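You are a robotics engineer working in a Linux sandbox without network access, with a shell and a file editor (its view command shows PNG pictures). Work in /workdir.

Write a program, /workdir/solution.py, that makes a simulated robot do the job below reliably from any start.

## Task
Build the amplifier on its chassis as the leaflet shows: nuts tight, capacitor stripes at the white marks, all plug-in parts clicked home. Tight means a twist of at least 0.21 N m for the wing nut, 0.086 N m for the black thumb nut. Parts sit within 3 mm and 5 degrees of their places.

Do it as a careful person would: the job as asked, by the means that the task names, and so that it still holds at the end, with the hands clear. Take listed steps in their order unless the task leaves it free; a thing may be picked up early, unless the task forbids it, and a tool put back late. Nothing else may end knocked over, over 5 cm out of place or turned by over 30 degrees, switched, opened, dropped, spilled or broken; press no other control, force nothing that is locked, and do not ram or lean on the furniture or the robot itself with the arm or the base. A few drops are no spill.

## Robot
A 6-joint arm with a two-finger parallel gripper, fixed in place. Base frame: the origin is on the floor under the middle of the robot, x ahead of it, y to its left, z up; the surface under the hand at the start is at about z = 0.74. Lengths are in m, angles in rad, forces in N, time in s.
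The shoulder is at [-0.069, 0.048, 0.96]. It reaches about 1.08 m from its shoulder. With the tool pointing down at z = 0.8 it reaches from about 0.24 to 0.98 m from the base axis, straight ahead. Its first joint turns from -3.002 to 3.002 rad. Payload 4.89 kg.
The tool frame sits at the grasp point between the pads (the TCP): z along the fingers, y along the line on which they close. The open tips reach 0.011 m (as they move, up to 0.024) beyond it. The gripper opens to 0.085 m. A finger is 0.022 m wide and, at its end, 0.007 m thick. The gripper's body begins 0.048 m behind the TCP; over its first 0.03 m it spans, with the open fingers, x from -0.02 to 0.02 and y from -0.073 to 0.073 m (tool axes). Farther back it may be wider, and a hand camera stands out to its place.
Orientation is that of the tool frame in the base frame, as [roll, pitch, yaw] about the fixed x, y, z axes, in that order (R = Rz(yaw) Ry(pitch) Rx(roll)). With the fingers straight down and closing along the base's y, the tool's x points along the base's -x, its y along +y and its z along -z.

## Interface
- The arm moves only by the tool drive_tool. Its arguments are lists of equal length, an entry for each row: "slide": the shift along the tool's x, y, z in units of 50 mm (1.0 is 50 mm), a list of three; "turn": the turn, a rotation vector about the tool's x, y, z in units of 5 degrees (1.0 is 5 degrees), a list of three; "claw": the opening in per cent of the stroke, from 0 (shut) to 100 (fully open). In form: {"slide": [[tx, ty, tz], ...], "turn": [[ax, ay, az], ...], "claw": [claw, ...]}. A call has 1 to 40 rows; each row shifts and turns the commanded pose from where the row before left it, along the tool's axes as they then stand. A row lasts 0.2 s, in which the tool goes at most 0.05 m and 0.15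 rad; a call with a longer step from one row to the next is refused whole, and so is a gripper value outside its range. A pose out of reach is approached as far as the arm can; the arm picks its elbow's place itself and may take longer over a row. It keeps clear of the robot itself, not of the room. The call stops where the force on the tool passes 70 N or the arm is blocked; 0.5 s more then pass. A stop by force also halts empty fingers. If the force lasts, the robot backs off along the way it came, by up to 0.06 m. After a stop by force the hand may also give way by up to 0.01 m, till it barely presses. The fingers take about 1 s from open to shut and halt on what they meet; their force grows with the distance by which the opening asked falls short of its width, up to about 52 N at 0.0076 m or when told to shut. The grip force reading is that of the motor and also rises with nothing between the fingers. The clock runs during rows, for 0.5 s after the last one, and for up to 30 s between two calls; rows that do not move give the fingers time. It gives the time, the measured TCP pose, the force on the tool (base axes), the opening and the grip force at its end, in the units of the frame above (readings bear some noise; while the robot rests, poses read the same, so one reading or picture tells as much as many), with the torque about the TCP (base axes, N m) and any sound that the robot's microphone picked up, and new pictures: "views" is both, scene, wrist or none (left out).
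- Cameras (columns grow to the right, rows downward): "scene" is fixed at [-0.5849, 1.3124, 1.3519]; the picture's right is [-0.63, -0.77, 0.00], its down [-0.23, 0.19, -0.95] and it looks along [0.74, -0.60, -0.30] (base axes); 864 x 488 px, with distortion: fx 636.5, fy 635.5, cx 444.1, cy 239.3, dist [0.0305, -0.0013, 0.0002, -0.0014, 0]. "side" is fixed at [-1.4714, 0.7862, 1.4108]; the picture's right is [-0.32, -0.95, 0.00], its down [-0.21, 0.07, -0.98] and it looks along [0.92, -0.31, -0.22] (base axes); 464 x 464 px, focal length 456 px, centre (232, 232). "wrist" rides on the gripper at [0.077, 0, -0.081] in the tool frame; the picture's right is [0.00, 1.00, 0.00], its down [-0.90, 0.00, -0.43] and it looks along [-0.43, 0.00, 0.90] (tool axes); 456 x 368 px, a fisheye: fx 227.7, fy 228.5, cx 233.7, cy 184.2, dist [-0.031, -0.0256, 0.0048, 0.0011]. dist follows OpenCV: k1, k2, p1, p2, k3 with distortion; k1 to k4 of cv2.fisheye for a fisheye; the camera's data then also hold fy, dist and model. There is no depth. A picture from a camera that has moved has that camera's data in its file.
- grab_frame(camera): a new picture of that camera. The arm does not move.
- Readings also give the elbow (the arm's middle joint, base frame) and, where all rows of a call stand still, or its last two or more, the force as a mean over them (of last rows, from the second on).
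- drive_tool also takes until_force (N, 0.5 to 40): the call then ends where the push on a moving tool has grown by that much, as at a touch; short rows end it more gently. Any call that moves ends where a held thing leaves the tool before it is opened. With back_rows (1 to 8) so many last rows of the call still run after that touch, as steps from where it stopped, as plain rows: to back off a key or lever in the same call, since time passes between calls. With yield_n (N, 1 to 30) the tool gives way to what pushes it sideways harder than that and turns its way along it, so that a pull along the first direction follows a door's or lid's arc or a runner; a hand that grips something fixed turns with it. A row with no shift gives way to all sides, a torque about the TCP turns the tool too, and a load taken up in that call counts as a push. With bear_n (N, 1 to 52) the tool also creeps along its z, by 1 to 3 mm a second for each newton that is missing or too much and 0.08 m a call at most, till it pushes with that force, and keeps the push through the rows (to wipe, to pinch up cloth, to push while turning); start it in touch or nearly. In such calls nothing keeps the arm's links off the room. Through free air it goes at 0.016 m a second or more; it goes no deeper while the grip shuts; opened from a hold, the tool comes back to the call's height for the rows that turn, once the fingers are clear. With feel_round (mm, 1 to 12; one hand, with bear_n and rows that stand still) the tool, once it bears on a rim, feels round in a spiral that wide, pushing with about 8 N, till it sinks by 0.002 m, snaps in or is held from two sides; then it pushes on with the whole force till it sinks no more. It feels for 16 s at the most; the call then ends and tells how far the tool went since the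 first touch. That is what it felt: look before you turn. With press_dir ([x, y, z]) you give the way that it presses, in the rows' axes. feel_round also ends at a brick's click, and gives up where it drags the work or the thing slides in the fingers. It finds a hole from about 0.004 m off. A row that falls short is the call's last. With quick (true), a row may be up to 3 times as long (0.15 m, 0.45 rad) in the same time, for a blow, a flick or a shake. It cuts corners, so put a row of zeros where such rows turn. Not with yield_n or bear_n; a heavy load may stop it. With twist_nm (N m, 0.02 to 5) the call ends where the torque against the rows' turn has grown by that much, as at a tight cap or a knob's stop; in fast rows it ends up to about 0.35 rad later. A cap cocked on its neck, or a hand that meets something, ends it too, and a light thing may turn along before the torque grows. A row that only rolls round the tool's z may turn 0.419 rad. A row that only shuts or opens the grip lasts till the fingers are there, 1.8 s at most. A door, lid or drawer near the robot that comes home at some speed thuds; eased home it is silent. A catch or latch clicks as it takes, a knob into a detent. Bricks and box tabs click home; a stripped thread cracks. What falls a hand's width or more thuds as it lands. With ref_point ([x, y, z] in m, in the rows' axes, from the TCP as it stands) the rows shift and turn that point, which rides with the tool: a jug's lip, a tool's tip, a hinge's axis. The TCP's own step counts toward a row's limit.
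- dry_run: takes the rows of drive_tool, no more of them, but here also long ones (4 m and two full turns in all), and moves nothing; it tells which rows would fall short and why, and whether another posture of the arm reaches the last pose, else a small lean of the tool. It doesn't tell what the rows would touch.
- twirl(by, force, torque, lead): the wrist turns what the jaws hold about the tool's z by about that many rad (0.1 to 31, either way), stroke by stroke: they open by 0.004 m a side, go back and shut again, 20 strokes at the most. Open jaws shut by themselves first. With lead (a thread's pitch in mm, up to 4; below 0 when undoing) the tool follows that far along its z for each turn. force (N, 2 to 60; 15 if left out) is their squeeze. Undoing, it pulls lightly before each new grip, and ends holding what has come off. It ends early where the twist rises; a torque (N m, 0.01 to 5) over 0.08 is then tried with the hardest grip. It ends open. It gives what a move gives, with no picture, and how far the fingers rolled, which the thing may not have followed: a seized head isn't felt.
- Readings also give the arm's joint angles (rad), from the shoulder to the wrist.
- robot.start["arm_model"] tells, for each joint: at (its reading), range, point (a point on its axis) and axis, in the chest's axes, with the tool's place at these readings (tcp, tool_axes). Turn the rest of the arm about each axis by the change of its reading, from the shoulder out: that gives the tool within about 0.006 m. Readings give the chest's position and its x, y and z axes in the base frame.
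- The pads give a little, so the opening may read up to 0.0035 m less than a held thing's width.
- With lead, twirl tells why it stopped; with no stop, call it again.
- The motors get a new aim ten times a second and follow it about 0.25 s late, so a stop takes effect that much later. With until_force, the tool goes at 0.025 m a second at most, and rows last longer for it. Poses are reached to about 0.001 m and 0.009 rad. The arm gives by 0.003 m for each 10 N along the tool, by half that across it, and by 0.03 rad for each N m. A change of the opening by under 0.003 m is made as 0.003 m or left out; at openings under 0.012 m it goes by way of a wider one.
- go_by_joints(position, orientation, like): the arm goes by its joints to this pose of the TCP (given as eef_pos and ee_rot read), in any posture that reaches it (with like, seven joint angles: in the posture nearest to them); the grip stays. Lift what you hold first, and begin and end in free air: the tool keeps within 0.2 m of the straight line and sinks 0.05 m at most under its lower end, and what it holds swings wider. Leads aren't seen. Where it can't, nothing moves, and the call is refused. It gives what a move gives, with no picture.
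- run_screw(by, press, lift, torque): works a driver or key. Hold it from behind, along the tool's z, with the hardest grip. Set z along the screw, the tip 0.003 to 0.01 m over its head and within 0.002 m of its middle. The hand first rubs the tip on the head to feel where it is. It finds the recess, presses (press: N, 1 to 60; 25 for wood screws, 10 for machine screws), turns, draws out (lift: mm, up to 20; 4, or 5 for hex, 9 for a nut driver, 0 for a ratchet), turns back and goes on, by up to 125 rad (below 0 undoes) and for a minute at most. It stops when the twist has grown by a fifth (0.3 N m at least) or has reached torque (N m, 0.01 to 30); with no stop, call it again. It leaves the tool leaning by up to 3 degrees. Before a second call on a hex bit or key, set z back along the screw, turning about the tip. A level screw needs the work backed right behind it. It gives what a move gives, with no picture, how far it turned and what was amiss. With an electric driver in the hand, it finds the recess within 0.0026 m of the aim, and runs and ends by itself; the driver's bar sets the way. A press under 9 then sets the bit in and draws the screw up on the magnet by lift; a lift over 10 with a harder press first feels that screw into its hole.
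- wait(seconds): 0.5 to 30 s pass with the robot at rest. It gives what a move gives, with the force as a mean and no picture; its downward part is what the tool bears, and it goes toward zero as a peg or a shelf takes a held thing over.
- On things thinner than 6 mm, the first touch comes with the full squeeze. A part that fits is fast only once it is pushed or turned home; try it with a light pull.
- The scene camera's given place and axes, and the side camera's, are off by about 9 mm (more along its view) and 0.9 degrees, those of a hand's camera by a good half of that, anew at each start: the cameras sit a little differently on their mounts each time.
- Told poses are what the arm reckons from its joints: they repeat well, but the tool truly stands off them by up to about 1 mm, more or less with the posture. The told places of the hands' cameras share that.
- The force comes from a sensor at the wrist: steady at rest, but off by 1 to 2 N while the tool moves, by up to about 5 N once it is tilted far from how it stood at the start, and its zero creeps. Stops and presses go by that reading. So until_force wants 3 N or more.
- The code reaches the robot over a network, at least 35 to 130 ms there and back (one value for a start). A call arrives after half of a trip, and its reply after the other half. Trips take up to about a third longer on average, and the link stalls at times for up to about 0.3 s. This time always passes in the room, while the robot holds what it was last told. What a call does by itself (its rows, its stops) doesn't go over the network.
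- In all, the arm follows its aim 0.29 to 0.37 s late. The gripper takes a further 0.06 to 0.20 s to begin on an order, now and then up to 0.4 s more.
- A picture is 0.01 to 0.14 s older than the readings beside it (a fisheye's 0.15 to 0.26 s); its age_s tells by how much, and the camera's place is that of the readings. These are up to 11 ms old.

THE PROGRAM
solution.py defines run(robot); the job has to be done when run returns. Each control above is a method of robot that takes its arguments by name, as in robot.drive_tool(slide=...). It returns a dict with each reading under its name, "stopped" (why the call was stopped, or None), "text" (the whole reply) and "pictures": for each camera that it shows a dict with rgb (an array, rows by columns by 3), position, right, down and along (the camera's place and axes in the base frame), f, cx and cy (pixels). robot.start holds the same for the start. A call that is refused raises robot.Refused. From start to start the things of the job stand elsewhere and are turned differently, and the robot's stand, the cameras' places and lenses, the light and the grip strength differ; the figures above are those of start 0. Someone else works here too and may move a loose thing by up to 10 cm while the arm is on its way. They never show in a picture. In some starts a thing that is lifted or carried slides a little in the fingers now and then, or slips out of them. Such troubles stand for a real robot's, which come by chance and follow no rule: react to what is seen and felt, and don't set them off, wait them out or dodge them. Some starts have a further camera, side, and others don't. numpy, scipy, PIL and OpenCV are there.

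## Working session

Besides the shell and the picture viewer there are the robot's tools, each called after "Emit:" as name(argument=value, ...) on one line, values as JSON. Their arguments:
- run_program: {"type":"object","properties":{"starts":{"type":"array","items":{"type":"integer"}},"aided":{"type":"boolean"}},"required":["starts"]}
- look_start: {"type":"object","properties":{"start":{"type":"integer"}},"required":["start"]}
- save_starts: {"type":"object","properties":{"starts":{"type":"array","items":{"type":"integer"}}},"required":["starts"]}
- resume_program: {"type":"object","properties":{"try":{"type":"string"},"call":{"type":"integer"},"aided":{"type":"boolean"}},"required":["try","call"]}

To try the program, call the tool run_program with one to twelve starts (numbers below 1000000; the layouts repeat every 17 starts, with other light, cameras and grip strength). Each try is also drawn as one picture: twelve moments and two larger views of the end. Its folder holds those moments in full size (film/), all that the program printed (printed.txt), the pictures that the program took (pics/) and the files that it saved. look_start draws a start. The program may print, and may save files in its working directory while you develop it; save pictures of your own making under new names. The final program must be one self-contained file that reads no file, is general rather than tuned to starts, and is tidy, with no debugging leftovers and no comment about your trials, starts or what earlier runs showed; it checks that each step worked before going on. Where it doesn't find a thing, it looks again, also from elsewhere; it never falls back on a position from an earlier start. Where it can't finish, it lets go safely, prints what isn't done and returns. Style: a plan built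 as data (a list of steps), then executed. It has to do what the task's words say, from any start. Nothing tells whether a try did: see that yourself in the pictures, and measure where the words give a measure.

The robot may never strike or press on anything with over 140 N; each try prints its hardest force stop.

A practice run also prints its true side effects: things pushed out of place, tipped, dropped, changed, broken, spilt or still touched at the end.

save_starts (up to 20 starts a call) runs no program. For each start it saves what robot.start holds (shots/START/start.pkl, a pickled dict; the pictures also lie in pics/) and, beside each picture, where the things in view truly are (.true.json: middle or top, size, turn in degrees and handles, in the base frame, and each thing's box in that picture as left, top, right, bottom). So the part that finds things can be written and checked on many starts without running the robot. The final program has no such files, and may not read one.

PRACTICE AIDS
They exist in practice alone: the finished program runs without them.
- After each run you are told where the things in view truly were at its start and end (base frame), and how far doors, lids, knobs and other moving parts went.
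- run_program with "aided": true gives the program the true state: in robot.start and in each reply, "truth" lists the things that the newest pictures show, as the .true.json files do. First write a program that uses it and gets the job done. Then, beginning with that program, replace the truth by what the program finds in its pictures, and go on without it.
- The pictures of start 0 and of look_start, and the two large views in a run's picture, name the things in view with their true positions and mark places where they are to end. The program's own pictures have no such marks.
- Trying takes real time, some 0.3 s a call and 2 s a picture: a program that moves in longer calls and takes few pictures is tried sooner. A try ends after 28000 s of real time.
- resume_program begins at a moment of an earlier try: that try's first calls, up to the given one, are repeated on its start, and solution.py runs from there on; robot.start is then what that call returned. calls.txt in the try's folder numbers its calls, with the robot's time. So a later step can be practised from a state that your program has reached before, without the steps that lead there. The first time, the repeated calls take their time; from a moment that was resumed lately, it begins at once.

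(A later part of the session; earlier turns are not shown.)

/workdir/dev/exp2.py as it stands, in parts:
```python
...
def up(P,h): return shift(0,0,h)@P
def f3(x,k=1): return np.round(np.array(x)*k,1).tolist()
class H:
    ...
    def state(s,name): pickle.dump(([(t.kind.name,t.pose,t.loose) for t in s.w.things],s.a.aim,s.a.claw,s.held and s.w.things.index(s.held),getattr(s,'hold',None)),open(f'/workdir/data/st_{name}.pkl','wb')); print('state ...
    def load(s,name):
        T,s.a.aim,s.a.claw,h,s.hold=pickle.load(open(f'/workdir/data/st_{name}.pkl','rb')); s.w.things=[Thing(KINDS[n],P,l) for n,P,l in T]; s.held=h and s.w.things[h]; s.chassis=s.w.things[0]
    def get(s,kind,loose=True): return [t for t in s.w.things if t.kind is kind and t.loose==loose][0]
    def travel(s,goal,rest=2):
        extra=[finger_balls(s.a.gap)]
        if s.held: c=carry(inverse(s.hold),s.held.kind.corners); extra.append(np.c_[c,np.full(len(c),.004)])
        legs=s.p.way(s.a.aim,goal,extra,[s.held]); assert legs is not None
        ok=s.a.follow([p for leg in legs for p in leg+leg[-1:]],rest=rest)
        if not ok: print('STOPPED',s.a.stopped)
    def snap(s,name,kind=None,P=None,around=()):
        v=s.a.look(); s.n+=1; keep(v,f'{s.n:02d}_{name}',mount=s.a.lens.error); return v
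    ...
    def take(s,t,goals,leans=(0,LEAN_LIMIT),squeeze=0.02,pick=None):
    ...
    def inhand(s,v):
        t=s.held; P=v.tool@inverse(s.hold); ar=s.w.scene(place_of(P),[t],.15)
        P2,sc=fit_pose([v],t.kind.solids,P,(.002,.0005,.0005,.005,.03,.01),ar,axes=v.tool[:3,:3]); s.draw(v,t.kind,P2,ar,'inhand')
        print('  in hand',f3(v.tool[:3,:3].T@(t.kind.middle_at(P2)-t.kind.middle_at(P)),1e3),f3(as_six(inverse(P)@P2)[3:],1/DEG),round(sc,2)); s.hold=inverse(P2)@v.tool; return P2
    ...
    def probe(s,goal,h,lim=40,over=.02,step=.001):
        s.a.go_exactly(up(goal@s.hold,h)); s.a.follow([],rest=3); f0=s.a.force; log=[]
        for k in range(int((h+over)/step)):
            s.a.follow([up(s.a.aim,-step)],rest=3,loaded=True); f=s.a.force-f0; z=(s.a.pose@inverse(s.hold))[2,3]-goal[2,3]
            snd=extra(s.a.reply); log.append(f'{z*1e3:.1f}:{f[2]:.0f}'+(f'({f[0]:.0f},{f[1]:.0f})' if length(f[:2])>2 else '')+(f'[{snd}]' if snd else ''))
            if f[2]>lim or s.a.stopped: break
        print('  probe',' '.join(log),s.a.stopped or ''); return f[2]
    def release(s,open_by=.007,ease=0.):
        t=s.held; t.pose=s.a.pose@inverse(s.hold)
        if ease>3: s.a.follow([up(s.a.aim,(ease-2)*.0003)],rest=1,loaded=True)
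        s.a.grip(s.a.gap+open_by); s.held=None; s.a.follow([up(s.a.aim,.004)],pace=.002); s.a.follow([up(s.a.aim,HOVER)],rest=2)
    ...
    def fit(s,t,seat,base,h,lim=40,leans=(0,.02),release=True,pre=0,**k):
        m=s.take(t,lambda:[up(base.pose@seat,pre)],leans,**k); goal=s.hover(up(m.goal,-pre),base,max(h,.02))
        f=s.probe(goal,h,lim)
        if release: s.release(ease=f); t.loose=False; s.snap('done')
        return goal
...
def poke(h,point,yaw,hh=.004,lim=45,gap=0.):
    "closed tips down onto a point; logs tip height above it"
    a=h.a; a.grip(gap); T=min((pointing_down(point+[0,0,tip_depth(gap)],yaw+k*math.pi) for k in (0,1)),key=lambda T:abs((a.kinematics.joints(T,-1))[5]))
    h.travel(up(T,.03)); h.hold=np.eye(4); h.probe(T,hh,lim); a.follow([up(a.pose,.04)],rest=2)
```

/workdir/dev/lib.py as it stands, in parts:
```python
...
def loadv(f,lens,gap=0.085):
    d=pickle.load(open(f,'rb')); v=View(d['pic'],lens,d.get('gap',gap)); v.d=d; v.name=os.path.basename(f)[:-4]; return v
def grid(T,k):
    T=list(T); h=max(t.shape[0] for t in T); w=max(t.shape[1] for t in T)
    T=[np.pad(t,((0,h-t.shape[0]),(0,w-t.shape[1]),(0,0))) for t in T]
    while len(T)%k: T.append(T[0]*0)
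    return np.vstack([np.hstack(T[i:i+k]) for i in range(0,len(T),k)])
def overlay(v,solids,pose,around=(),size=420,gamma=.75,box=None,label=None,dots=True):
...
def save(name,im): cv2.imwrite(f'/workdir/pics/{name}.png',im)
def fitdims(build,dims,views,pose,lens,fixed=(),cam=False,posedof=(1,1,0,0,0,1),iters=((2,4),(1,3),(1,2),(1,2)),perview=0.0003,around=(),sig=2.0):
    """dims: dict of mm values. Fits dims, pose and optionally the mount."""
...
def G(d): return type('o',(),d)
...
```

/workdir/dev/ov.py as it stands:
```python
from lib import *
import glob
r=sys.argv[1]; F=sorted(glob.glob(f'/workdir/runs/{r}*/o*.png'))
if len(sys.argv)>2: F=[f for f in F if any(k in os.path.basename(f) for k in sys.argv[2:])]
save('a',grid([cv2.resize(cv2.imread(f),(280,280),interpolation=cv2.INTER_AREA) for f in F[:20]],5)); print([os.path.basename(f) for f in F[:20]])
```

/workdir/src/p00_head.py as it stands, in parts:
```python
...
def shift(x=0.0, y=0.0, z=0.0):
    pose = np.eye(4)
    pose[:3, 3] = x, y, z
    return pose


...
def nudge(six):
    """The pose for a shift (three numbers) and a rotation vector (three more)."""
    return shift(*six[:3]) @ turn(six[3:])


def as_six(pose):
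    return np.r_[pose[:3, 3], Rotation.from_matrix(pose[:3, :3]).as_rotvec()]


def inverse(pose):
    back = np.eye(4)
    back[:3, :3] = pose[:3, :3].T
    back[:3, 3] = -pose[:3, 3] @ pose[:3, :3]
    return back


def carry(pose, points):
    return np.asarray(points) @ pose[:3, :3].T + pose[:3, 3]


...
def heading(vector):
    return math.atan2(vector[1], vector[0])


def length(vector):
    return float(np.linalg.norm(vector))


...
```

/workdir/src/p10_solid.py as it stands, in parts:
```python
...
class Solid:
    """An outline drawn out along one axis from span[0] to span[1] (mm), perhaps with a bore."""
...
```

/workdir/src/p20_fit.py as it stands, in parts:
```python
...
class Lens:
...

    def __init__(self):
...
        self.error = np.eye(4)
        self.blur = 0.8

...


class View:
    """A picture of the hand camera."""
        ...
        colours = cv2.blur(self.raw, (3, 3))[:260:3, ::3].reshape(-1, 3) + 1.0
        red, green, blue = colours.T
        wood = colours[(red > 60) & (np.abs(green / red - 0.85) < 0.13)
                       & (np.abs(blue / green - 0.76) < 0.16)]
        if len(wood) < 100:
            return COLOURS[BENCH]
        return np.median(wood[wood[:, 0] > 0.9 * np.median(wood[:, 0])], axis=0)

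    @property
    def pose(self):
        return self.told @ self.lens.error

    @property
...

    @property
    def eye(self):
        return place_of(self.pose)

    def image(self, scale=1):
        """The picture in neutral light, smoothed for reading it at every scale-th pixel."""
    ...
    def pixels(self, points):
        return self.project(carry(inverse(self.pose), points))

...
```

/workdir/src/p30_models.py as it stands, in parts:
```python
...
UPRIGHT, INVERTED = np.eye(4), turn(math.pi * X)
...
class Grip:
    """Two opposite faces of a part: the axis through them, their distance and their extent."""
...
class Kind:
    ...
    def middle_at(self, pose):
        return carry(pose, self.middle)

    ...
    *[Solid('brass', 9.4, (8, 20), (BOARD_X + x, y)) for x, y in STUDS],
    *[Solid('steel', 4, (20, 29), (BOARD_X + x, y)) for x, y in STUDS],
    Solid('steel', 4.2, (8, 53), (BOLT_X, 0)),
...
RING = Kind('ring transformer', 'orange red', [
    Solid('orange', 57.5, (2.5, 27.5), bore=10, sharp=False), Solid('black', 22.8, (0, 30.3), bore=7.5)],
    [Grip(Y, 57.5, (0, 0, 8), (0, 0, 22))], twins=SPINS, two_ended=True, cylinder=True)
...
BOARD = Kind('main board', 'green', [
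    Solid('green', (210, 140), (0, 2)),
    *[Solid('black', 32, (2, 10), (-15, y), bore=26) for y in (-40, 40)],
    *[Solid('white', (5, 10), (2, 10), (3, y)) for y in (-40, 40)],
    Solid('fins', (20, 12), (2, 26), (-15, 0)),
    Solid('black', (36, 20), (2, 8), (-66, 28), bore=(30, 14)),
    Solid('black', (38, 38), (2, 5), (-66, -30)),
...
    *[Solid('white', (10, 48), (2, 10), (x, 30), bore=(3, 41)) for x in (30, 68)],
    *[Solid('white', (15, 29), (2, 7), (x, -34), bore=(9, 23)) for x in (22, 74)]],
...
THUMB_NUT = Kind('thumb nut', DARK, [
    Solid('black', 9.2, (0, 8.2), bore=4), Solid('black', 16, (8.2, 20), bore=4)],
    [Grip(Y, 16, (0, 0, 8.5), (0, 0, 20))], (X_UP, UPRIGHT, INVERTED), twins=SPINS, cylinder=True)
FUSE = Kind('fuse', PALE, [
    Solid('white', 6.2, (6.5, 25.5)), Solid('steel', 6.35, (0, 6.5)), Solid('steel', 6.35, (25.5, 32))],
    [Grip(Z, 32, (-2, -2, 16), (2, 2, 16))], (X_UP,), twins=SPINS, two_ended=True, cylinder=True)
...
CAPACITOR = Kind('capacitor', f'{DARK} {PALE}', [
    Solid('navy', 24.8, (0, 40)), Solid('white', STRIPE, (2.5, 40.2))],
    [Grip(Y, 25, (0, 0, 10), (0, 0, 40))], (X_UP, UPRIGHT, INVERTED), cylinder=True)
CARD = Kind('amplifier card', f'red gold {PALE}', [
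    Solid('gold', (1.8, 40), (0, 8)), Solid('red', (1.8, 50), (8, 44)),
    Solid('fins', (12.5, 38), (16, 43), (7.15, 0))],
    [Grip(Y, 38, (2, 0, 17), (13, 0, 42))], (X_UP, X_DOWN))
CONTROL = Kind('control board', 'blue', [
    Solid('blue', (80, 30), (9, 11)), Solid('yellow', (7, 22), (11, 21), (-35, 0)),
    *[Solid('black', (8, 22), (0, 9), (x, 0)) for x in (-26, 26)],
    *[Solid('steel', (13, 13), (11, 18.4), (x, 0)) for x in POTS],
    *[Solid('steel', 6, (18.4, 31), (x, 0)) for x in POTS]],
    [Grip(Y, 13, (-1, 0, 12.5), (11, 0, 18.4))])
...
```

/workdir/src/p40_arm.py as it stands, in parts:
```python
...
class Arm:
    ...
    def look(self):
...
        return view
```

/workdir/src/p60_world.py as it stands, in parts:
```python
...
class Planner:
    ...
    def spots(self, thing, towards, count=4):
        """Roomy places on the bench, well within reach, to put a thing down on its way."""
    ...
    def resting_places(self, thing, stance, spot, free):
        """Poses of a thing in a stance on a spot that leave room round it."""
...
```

```bash
cd /workdir && python - <<'E'
import re
p='src/p20_fit.py'; s=open(p).read()
s=s.replace('''    """What all pictures of the hand camera share: how far it sits off its told place."""

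    def __init__(self):
        self.error = np.eye(4)
        self.blur = 0.8
''','''    """What all pictures of the hand camera share: its told place on the tool, and its error."""

    def __init__(self):
        self.told_in_tool, self.readings = CAMERA_IN_TOOL, 0
        self.error = np.eye(4)
        self.blur = 0.8

    def note(self, tool, told):
        """Averages the told place over the readings, which are noisy."""
        self.readings += 1
        offset = as_six(inverse(tool @ self.told_in_tool) @ told)
        self.told_in_tool = self.told_in_tool @ nudge(offset / self.readings)
''')
s=s.replace('''        self.tool = self.told @ inverse(CAMERA_IN_TOOL)
''','')
s=s.replace('''    @property
    def eye(self):''','''    @property
    def tool(self):
        return self.told @ inverse(self.lens.told_in_tool)

    @property
    def eye(self):''')
open(p,'w').write(s)
p='src/p40_arm.py'; s=open(p).read()
s=s.replace('''        return View(self.robot.grab_frame(camera='wrist')['pictures']['wrist'], self.lens, self.gap)''','''        view = View(self.robot.grab_frame(camera='wrist')['pictures']['wrist'], self.lens, self.gap)
        self.lens.note(self.pose, view.told)
        return view''')
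open(p,'w').write(s)
p='src/p30_models.py'; s=open(p).read()
s=s.replace('''    *[Solid('steel', (6, 2.8), (5, 12.5), (-66 + x, -30 + y + side))
      for x in (-13, 13) for y in (-11, 11) for side in (-5.1, 5.1)],
''','''    *[Solid('steel', size, (5, top), (-66 + end * x, fuse + y)) for end in (-1, 1) for fuse in (-41, -19)
      for size, top, x, y in (((6, 2.9), 12.3, 13, -5.2), ((6, 2.9), 12.3, 13, 5.2),
                              ((6, 6.5), 9, 13, 0), ((2.2, 7.2), 11.9, 17.8, 0))],
''')
s=s.replace("Solid('orange', 57.5, (2.5, 27.5), bore=10)","Solid('orange', 57.5, (2.5, 27.5), bore=10, sharp=False)")
s=s.replace("Solid('steel', 3.5, (20, 28)","Solid('steel', 4, (20, 29)")
s=s.replace("Solid('white', 5.6, (6.5, 25.5)), Solid('steel', 6.2, (0, 6.5)), Solid('steel', 6.2, (25.5, 32))","Solid('white', 6.2, (6.5, 25.5)), Solid('steel', 6.35, (0, 6.5)), Solid('steel', 6.35, (25.5, 32))")
open(p,'w').write(s)
E
cat > dev/m_nut.py <<'E'
from lib import *
lens=Lens(); L=lambda r,n:loadv(f'/workdir/runs/{r}_start3/{n}.pkl',lens)
lens.error=L('016','06_see').d['mount']; lens.told_in_tool=nudge(np.array([-.76,-.4,.24,0,0,0])*1e-3)@CAMERA_IN_TOOL
def build(**d):
    g=G(d); return [Solid('black',g.sd,(0,g.sh)),Solid('black',g.bd,(g.b0,g.b1)),Solid('black',g.td,(g.b1,g.h),bore=g.bore)]
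W=dict(wing=pickle.load(open('/workdir/data/st_board.pkl','rb'))[0],nuts=pickle.load(open('/workdir/data/st_nuts.pkl','rb'))[0])
P0=[P for n,P,l in W['wing'] if n=='thumb nut']+[P for n,P,l in W['nuts'] if n=='thumb nut']
T=[]
for V,P in zip(([L('016','06_see'),L('016','07_hover'),L('016','08_held')],[L('016','10_see'),L('016','11_hover'),L('016','12_held')],[L('017','01_see'),L('017','02_hover'),L('017','03_held')],[L('017','06_see'),L('017','07_hover'),L('017','08_held')]),P0):
    dims=dict(sd=9,sh=8.2,bd=15.5,b0=8.2,b1=19,td=14,h=20,bore=4.2)
    dims,P,off=fitdims(build,dims,V,P,lens,posedof=(1,1,0,0,0,1),iters=((1,3),(1,2),(1,2),(1,2)),sig=1.,fixed=('h',))
    T+=[overlay(v,build(**dims),shift(*o)@P,size=330) for v,o in zip(V,off)]
save('a',grid(T,4))
E
cd dev; python m_nut.py
```

```text
rms 0.209 score 0.62 pose [ 0.3119  0.3573  0.748  -1.4187 -1.0585 -1.4187] mount [-0.0021 -0.0023 -0.0109  0.0014 -0.0027  0.0103] off sd mm [0.2584 0.1001 0.0331]
sd=8.56(±0.2), sh=7.90(±0.5), bd=15.01(±0.2), b0=8.74(±0.2), b1=18.64(±0.2), td=13.27(±0.4), bore=3.77(±0.5)
rms 0.237 score 0.6 pose [ 0.3923  0.3985  0.748   1.249  -1.1831  1.249 ] mount [-0.0021 -0.0023 -0.0109  0.0014 -0.0027  0.0103] off sd mm [0.2307 0.046  0.0219]
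sd=8.53(±0.2), sh=7.57(±0.6), bd=15.09(±0.3), b0=8.90(±0.2), b1=19.25, td=13.10(±0.5), bore=3.46(±0.4)
rms 0.185 score 0.69 pose [ 0.3135  0.3861  0.74    0.      0.     -2.3567] mount [-0.0021 -0.0023 -0.0109  0.0014 -0.0027  0.0103] off sd mm [0.1215 0.037  0.0631]
sd=9.39(±0.4), sh=8.20(±1.0), bd=15.10(±0.2), b0=8.18(±0.4), b1=18.38(±0.3), td=13.15(±0.2), bore=4.39(±0.3)
rms 0.191 score 0.68 pose [ 0.3938  0.3706  0.74    0.     -0.     -2.6182] mount [-0.0021 -0.0023 -0.0109  0.0014 -0.0027  0.0103] off sd mm [0.0721 0.1327 0.0367]
sd=9.45(±0.4), sh=8.20(±1.0), bd=15.17(±0.2), b0=8.09(±0.4), b1=18.30(±0.3), td=13.21(±0.2), bore=4.56(±0.3)
```

View /workdir/pics/a.png

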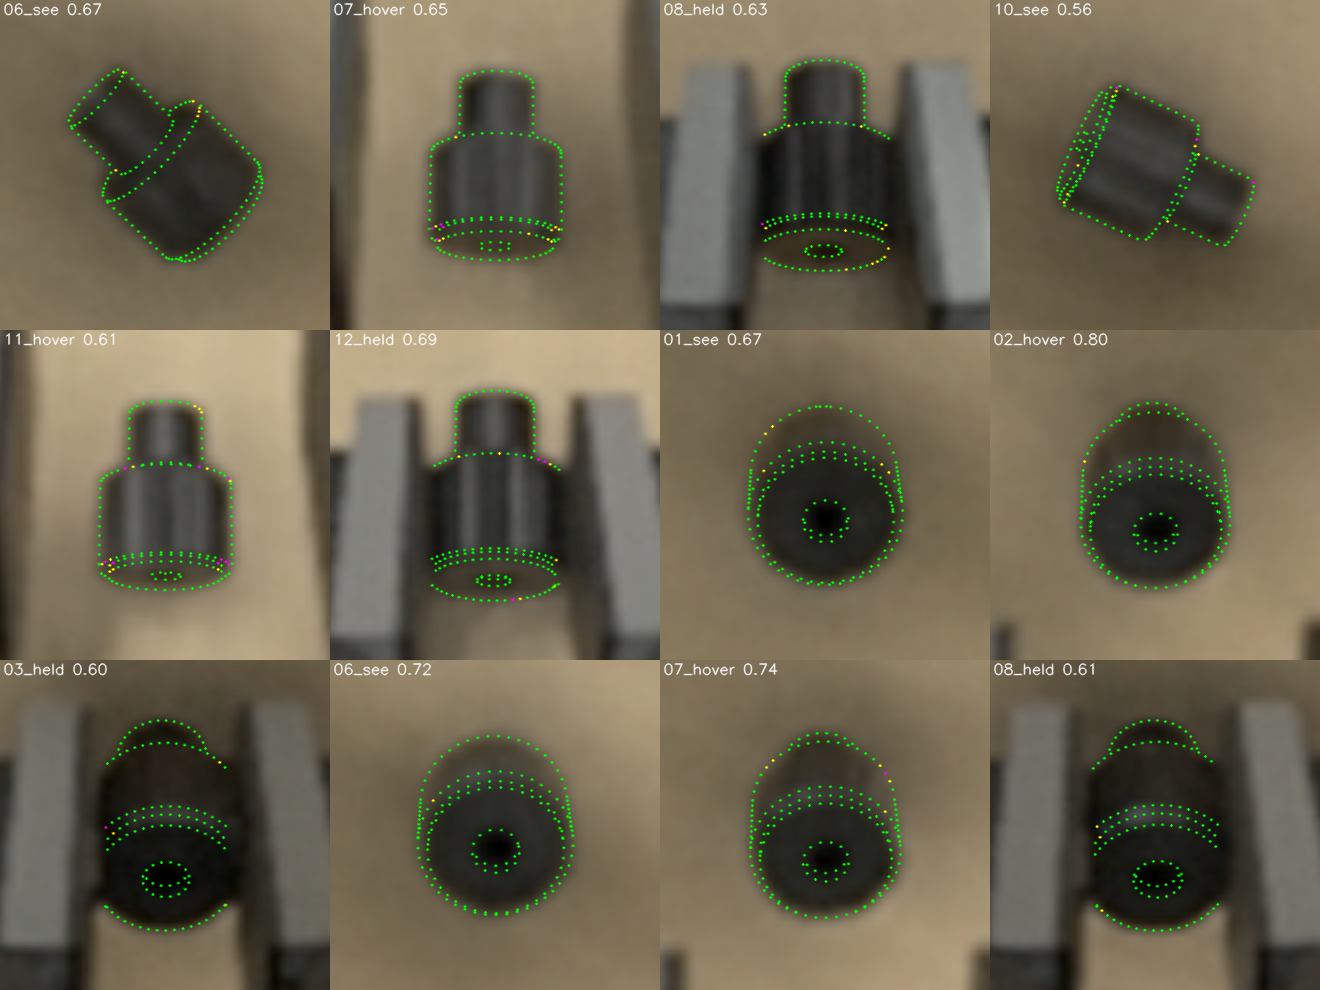

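```bash
cd /workdir && python - <<'E'
p='src/p30_models.py'; s=open(p).read()
s=s.replace("""    Solid('black', 9.2, (0, 8.2), bore=4), Solid('black', 16, (8.2, 20), bore=4)],
    [Grip(Y, 16, (0, 0, 8.5), (0, 0, 20))]""","""    Solid('black', 8.8, (0, 8.4), bore=4.3), Solid('black', 15.2, (8.4, 18.6)),
    Solid('black', 13.2, (18.6, 20), bore=4.3)],
    [Grip(Y, 15.6, (0, 0, 8.5), (0, 0, 20))]""")
open(p,'w').write(s)
E
cat > solution.py <<'E'
import sys; sys.path.insert(0,'/workdir/dev')
from exp2 import *
def run(robot):
    h=H(robot,3); a=h.a; h.load('cover'); bd=h.get(BOARD,False); yaw=heading(bd.pose[:3,1])
    print([(t.kind.name,f3(t.middle,1e3),f3(t.pose[2,:3])) for t in h.w.things if t.loose])
    for y in (40,-40):
        t=h.get(CAPACITOR); seat=shift(-.015,y*MM,.002)
        if abs(t.pose[2,2])<.9:
            def goals():
                spot,free=next(h.p.spots(t,t.middle)); return h.p.resting_places(t,UPRIGHT,spot,free)
            m=h.take(t,goals); h.travel(up(m.goal@h.hold,HOVER)); h.inhand(h.snap('stand')); h.probe(m.goal,.003,lim=2.5,over=.003); h.release(); t.pose=m.goal
        h.fit(t,seat,bd,.011,lim=45)
    h.state('caps')
    for x in (30,68):
        t=h.get(CARD); goal=h.fit(t,shift(x*MM,.030,.002),bd,.011,lim=12,leans=(0,LEAN_LIMIT))
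        poke(h,carry(goal,[.004,0,.044]),yaw+math.pi/2,hh=.009,lim=45)
    h.state('cards')
    t=h.get(CONTROL); h.fit(t,shift(.048,-.034,.002),bd,.008,lim=45); h.state('control')
E
```

```text
(no output)
```

Emit:
resume_program(try="021_start3", call=922)

```text
start 3: the program ran to its end; ended at 2089 s after 335 calls; force stops 0; side effects: none; picture: runs/027_start3/film.png
truly, at the start (base frame, m): rubber pad middle [0.489, 0.307, 0.762], turned -111.0 degrees; ring transformer middle [0.647, 0.182, 0.755], turned -93.0 degrees; clamp disc middle [0.57, 0.276, 0.762], turned -111.0 degrees; green main board middle [0.736, -0.478, 0.753], turned 89.0 degrees; wing nut middle [0.484, 0.179, 0.746], turned 107.0 degrees; black thumb nut middle [0.315, 0.367, 0.748], turned -108.0 degrees; black thumb nut middle [0.392, 0.389, 0.748], turned 93.0 degrees; white ceramic fuse middle [0.346, -0.523, 0.753], turned -51.0 degrees; white ceramic fuse middle [0.371, -0.503, 0.753], turned -51.0 degrees; yellow fuse cover middle [0.616, -0.277, 0.749], turned 13.0 degrees; blue relay middle [0.356, 0.182, 0.746], turned 15.0 degrees; striped capacitor middle [0.424, -0.391, 0.752], turned 122.0 degrees; striped capacitor middle [0.717, -0.24, 0.752], turned 43.0 degrees; red amplifier card middle [0.4, -0.124, 0.747], turned -25.0 degrees; red amplifier card middle [0.384, -0.205, 0.747], turned -110.0 degrees; blue control board middle [0.565, -0.468, 0.755], turned -77.0 degrees
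truly, at the end (base frame, m): rubber pad middle [0.54, 0.068, 0.75], turned -136.0 degrees; ring transformer middle [0.54, 0.068, 0.767], turned -120.0 degrees; clamp disc middle [0.54, 0.068, 0.784], turned -135.0 degrees; green main board middle [0.541, -0.097, 0.773], turned -90.0 degrees; wing nut middle [0.54, 0.068, 0.794], turned 64.0 degrees; black thumb nut middle [0.48, -0.193, 0.772], turned 63.0 degrees; black thumb nut middle [0.601, 0.0, 0.772], turned 141.0 degrees; yellow fuse cover middle [0.511, -0.031, 0.772], turned 0.0 degrees; blue relay middle [0.569, -0.031, 0.776], turned -90.0 degrees; striped capacitor middle [0.581, -0.082, 0.782], turned -90.0 degrees; striped capacitor middle [0.501, -0.082, 0.782], turned -85.0 degrees; red amplifier card middle [0.567, -0.152, 0.773], turned -90.0 degrees; red amplifier card middle [0.57, -0.199, 0.77], turned -147.0 degrees; blue control board middle [0.507, -0.143, 0.778], turned -90.0 degrees; grey ribbed knob middle [0.826, -0.164, 0.748], turned 113.0 degrees; grey ribbed knob middle [0.532, -0.396, 0.748], turned 143.0 degrees
247 F [-0.6, -1.0, 1.6] [-0.5, -1.0, 2.0] closing moved [-0.1, -0.8, -0.1]
  in hand [-0.3, 0.0, -0.0] [0.3, 1.3, 0.1] 0.02
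  probe 1.9:-0 1.1:0 -0.2:0 -1.0:0 -1.1:3 
capacitor scores [-12.5, -12.3, 15.4] hover d [0.3, -0.1, -0.0] lean 0 gap 0.0247 F [0.5, 0.3, -0.4] [0.6, 0.4, -0.0] closing moved [0.2, 0.1, -0.0]
  in hand [0.4, 0.1, 0.1] [-0.4, 0.1, 0.0] 0.36
  base moved [0.2, -0.4, 0.0] 0.58
  probe 10.1:-0 8.9:-1 8.3:1 7.9:1 7.4:3 7.1:4 6.4:7 6.3:8 6.0:10(-2,1) 5.8:12(-2,1) 4.6:13(-2,1) 4.3:15(-3,1) 4.3:16(-3,1) 4.0:18(-3,2) 0.7:13(-2,1)[[('heard', 'snap')]] 0.7:16(-3,1) 0.7:19(-4,1) 0.7:22(-4,2) 0.7:24(-4,2) 0.7:27(-5,2) 0.6:30(-5,3) 0.6:30(-5,3) 0.6:33(-6,3) 0.5:36(-7,3) -0.0:38(-7,4) -1.4:37(-6,3) -1.5:38(-7,4) -2.1:39(-7,4) -2.1:43(-8,5) -2.2:46(-8,5) 
state caps clock 1811.6
amplifier card scores [40.1, 5.8, 15.4] hover d [-0.8, 0.2, 0.0] lean 30 gap 0.038 F [0.9, 1.8, -1.3] [0.6, 2.0, 2.6] closing moved [-0.3, 0.4, 0.9]
  in hand [-0.1, 0.5, -1.1] [-0.2, -4.9, -0.1] 0.3
  base moved [-0.5, 0.3, 0.0] 0.16
  probe 9.7:0 8.7:0 7.8:1 6.8:1 5.5:1 4.7:1 4.7:1 3.5:0 2.5:1 2.1:4 2.0:8 2.0:12 2.1:15 
  probe 8.2:0 7.1:0 6.1:0 5.0:0 4.4:0 3.3:0 2.3:0 1.3:0 0.2:1 -1.0:0 -1.7:0 -2.9:1 -3.9:0 -4.8:0 -5.8:0 -6.8:-0 -7.9:0 -8.8:0 -9.8:0 -10.9:1 -12.0:1 -12.8:1 -13.7:0 -14.8:0 -15.9:0 -16.9:0 -18.0:0 -19.0:1 
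amplifier card scores [16.6, -8.5, 0.2] hover d [0.2, 0.8, 0.0] lean 30 gap 0.038 F [1.2, 1.2, 0.5] [0.7, 1.2, 3.8] closing moved [0.0, -0.7, 0.3]
  in hand [-0.3, 0.4, -0.1] [-0.1, 0.1, -0.1] 0.2
  base moved [0.1, 0.8, 0.0] 0.33
  probe 11.5:1 10.4:1 9.6:1 8.2:1 7.8:2 7.6:5(-2,-3) 7.4:8(-2,-3) 7.1:9(-2,-3) 6.0:11(-1,-3) 5.6:12(-1,-5) 4.9:14(-0,-6) 
  probe 7.9:-0 6.8:0 5.7:0 4.7:0 3.9:0 2.8:-0 1.8:0 0.9:-0 -0.0:-0 -1.0:-0 -2.2:-0 -3.2:-0 -3.9:0 -5.1:0 -6.1:-0 -7.1:-0 -8.0:-0 -9.0:0 -10.0:-0 -11.1:-0 -12.1:0 -12.9:0 -14.0:0 -15.2:0 -15.6:1 -15.7:3 -15.8:6 -15.9:8 
state cards clock 2022.3
control board scores [46.4, 43.6, 47.8] hover d [0.0, -0.2, -0.0] lean 0 gap 0.0127 F [0.4, -0.3, 0.4] [0.4, -0.2, 0.4] closing moved [0.3, 0.1, -0.0]
  in hand [0.0, -0.3, 0.5] [0.1, -0.0, -0.1] 0.47
  base moved [0.7, -1.0, -0.0] 0.19
  probe 7.0:0 6.0:1 5.0:1 4.8:3 4.8:4 4.0:6 4.0:10(1,5) 3.9:12(0,6) 0.5:8(-0,7)[[('heard', 'snap')]] 0.5:8(-3,6) 0.5:11(-4,6) 0.5:14(-4,6) 0.5:16(-5,7) 0.5:19(-5,7) 0.5:22(-6,8) 0.5:25(-6,8) 0.5:27(-7,8) 0.5:30(-7,9) 0.4:33(-8,9) 0.4:35(-8,9) 0.4:38(-9,10) 0.2:39(-8,7) -0.6:40(-7,7) -0.7:43(-8,8) -0.7:45(-8,8) 
state control clock 2088.5
```

```bash
cd /workdir && cat runs/027_start3/printed.txt | head -12 | cut -c1-700; python dev/ov.py 027 see inhand held
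```

```text
[('capacitor', [425.3, -390.9, 752.6], [1.0, 0.0, 0.0]), ('capacitor', [716.8, -241.0, 752.6], [1.0, 0.0, -0.0]), ('amplifier card', [400.4, -124.8, 747.2], [1.0, 0.0, -0.0]), ('amplifier card', [384.2, -206.2, 747.2], [1.0, -0.0, 0.0]), ('control board', [565.0, -468.0, 755.5], [0.0, 0.0, 1.0]), ('grey knob', [532.0, -396.0, 748.0], [0.0, 0.0, 1.0]), ('grey knob', [826.0, -164.0, 748.0], [0.0, 0.0, 1.0])]
capacitor scores [-18.1, -17.2, 25.9] hover d [-0.0, 1.4, 0.0] lean 30 gap 0.0247 F [0.3, 0.6, 1.1] [0.3, 0.5, 1.3] closing moved [-0.1, 0.0, 0.6]
  in hand [-0.4, 0.2, 0.0] [-0.1, 1.2, -0.0] -0.05
  probe 1.7:-0 0.7:0 -0.6:0 -1.0:2 -0.9:4 
capacitor scores [-3.6, -1.7, 29.4] hover d [0.0, -0.8, -0.0] lean 0 gap 0.0239 F [0.1, 0.1, 0.5] [0.1, 0.2, 0.8] closing moved [0.0, 0.3, 0.0]
  in hand [0.2, 0.0, -0.0] [-0.3, 0.8, 0.0] 0.33
  base moved [-0.2, 0.3, 0.0] 0.32
  probe 9.6:-0 8.8:0 7.5:0 6.4:0 6.4:0 5.4:0 4.3:0 3.2:0 2.1:0 1.1:0 1.0:3 1.0:6 1.0:8 1.0:11 1.0:13(-2,1) 1.0:16(-2,2) 0.9:18(-3,2) 0.9:21(-4,2) 0.8:23(-5,2) 0.8:26(-6,3) 0.7:28(-6,3) 0.6:31(-7,4) 0.5:31(-7,4) 0.5:33(-7,4) 0.4:36(-8,4) 0.4:38(-6,6) 0.3:40(-6,6) -0.3:41(-7,6) -0.8:42(-6,5) -1.9:42(-6,4) -1.9:45(-6,4) 
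capacitor scores [1.8, -11.4, 16.8] hover d [-0.2, -0.3, 0.0] lean 30 gap 0.0247 F [-0.6, -1.0, 1.6] [-0.5, -1.0, 2.0] closing moved [-0.1, -0.8, -0.1]
  in hand [-0.3, 0.0, -0.0] [0.3, 1.3, 0.1] 0.02
  probe 1.9:-0 1.1:0 -0.2:0 -1.0:0 -1.1:3 
capacitor scores [-12.5, -12.3, 15.4] hover d [0.3, -0.1, -0.0] lean 0 gap 0.0247 F [0.5, 0.3, -0.4] [0.6, 0.4, -0.0] closing moved [0.2, 0.1, -0.0]
['o01_see.png', 'o03_held.png', 'o04_inhand.png', 'o05_see.png', 'o07_held.png', 'o08_inhand.png', 'o10_see.png', 'o12_held.png', 'o13_inhand.png', 'o14_see.png', 'o16_held.png', 'o17_inhand.png', 'o19_see.png', 'o21_held.png', 'o22_inhand.png', 'o24_see.png', 'o26_held.png', 'o27_inhand.png', 'o29_see.png', 'o31_held.png']
```

View /workdir/pics/a.png

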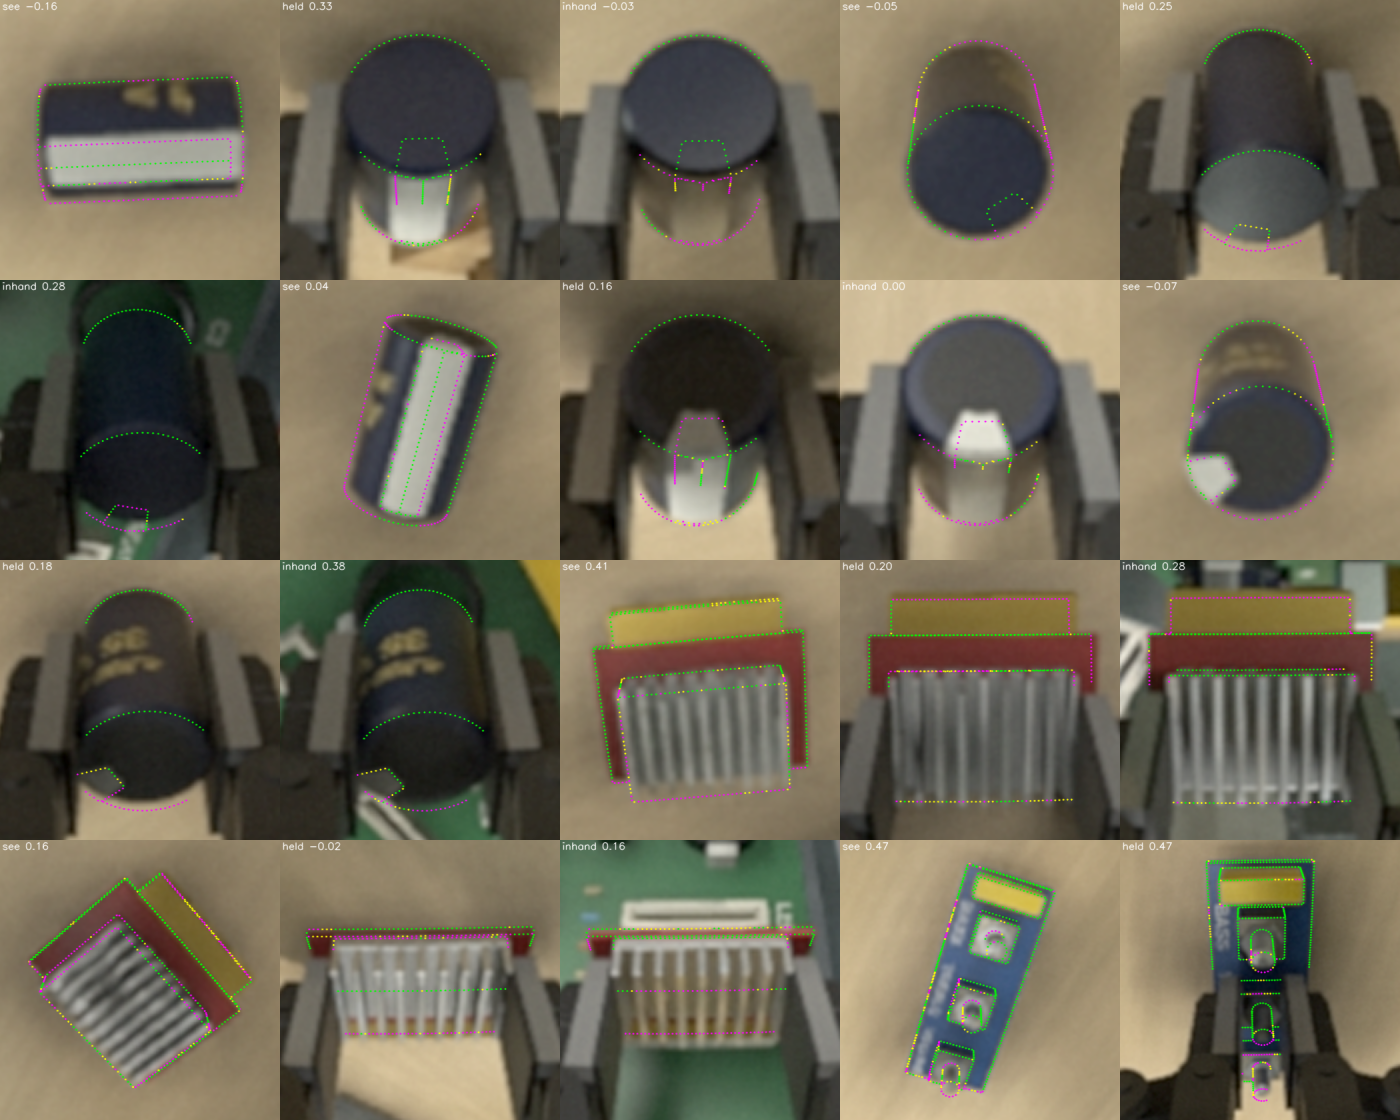

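```bash
cd /workdir && python - <<'E'
import pickle
S={}
for s in range(17):
    for t in pickle.load(open(f'/workdir/data/{s}/truth.pkl','rb')): S.setdefault(t['name'],set()).add((tuple(t['size']),t['tilt'],tuple(t['foot_top_z'])))
for k,v in S.items(): print(k,sorted(v))
E
cat > dev/m_cap.py <<'E'
from lib import *
lens=Lens(); L=lambda r,n:loadv(f'/workdir/runs/{r}_start3/{n}.pkl',lens)
lens.error=L('016','06_see').d['mount']; lens.told_in_tool=nudge(np.array([-.76,-.4,.24,0,0,0])*1e-3)@CAMERA_IN_TOOL
T=[]
for n in ('01_see','02_hover','03_held','04_stand','05_see','06_hover','10_see','11_hover','13_stand','14_see','15_hover','18_done'):
    v=L('027',n); P=[P for k,P,l in pickle.load(open('/workdir/data/st_cover.pkl','rb'))[0] if k=='capacitor']
    p={'01_see':CAPACITOR.middle_at(P[0]),'10_see':CAPACITOR.middle_at(P[1])}.get(n)
    if p is None: p=carry(v.tool,[0,0,.055 if 'hover' in n or 'done' in n else .01]) if 'see' not in n else carry(v.tool@CAMERA_IN_TOOL,[0,0,0])+v.tool[:3,:3]@(.165*np.array([-.35,0,.937]))
    c=v.pixels(p); h=.03*228/length(p-v.eye); k=340/(2*h); M=np.array([[k,0,170-k*c[0]],[0,k,170-k*c[1]]])
    im=cv2.warpAffine(v.raw[...,::-1].copy(),M,(340,340),flags=cv2.INTER_CUBIC); T.append((255*(im/255.)**.7).astype(np.uint8))
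save('a',grid(T,4))
E
cd dev; python m_cap.py
```

```text
rubber pad [((0.056, 0.056, 0.004), 0, (0.76, 0.764))]
ring transformer [((0.058, 0.058, 0.03), 0, (0.74, 0.77))]
clamp disc [((0.048, 0.048, 0.004), 0, (0.76, 0.764))]
green main board [((0.21, 0.14, 0.026), 0, (0.74, 0.766))]
wing nut [((0.032, 0.012, 0.016), 0, (0.74, 0.756)), ((0.032, 0.012, 0.016), 90, (0.74, 0.752))]
black thumb nut [((0.016, 0.016, 0.02), 0, (0.74, 0.76)), ((0.016, 0.016, 0.02), 90, (0.74, 0.756))]
yellow fuse cover [((0.045, 0.045, 0.019), 0, (0.74, 0.759))]
blue relay [((0.029, 0.013, 0.027), 90, (0.74, 0.753))]
striped capacitor [((0.025, 0.025, 0.04), 0, (0.74, 0.78)), ((0.025, 0.025, 0.04), 90, (0.74, 0.765))]
red amplifier card [((0.015, 0.05, 0.044), 73, (0.736, 0.769)), ((0.015, 0.05, 0.044), 90, (0.74, 0.755)), ((0.015, 0.05, 0.044), 100, (0.737, 0.764))]
blue control board [((0.08, 0.03, 0.031), 0, (0.74, 0.771))]
grey ribbed knob [((0.016, 0.016, 0.016), 0, (0.74, 0.756))]
white ceramic fuse [((0.032, 0.006, 0.006), 14, (0.749, 0.757))]
orange ribbed knob [((0.016, 0.016, 0.016), 0, (0.74, 0.756))]
scrap tray [((0.13, 0.105, 0.022), 0, (0.74, 0.762))]
disc rest [((0.06, 0.14, 0.02), 0, (0.74, 0.76))]
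stereo amplifier leaflet [((0.42, 0.193, 0.265), 0, (0.74, 1.005))]
```

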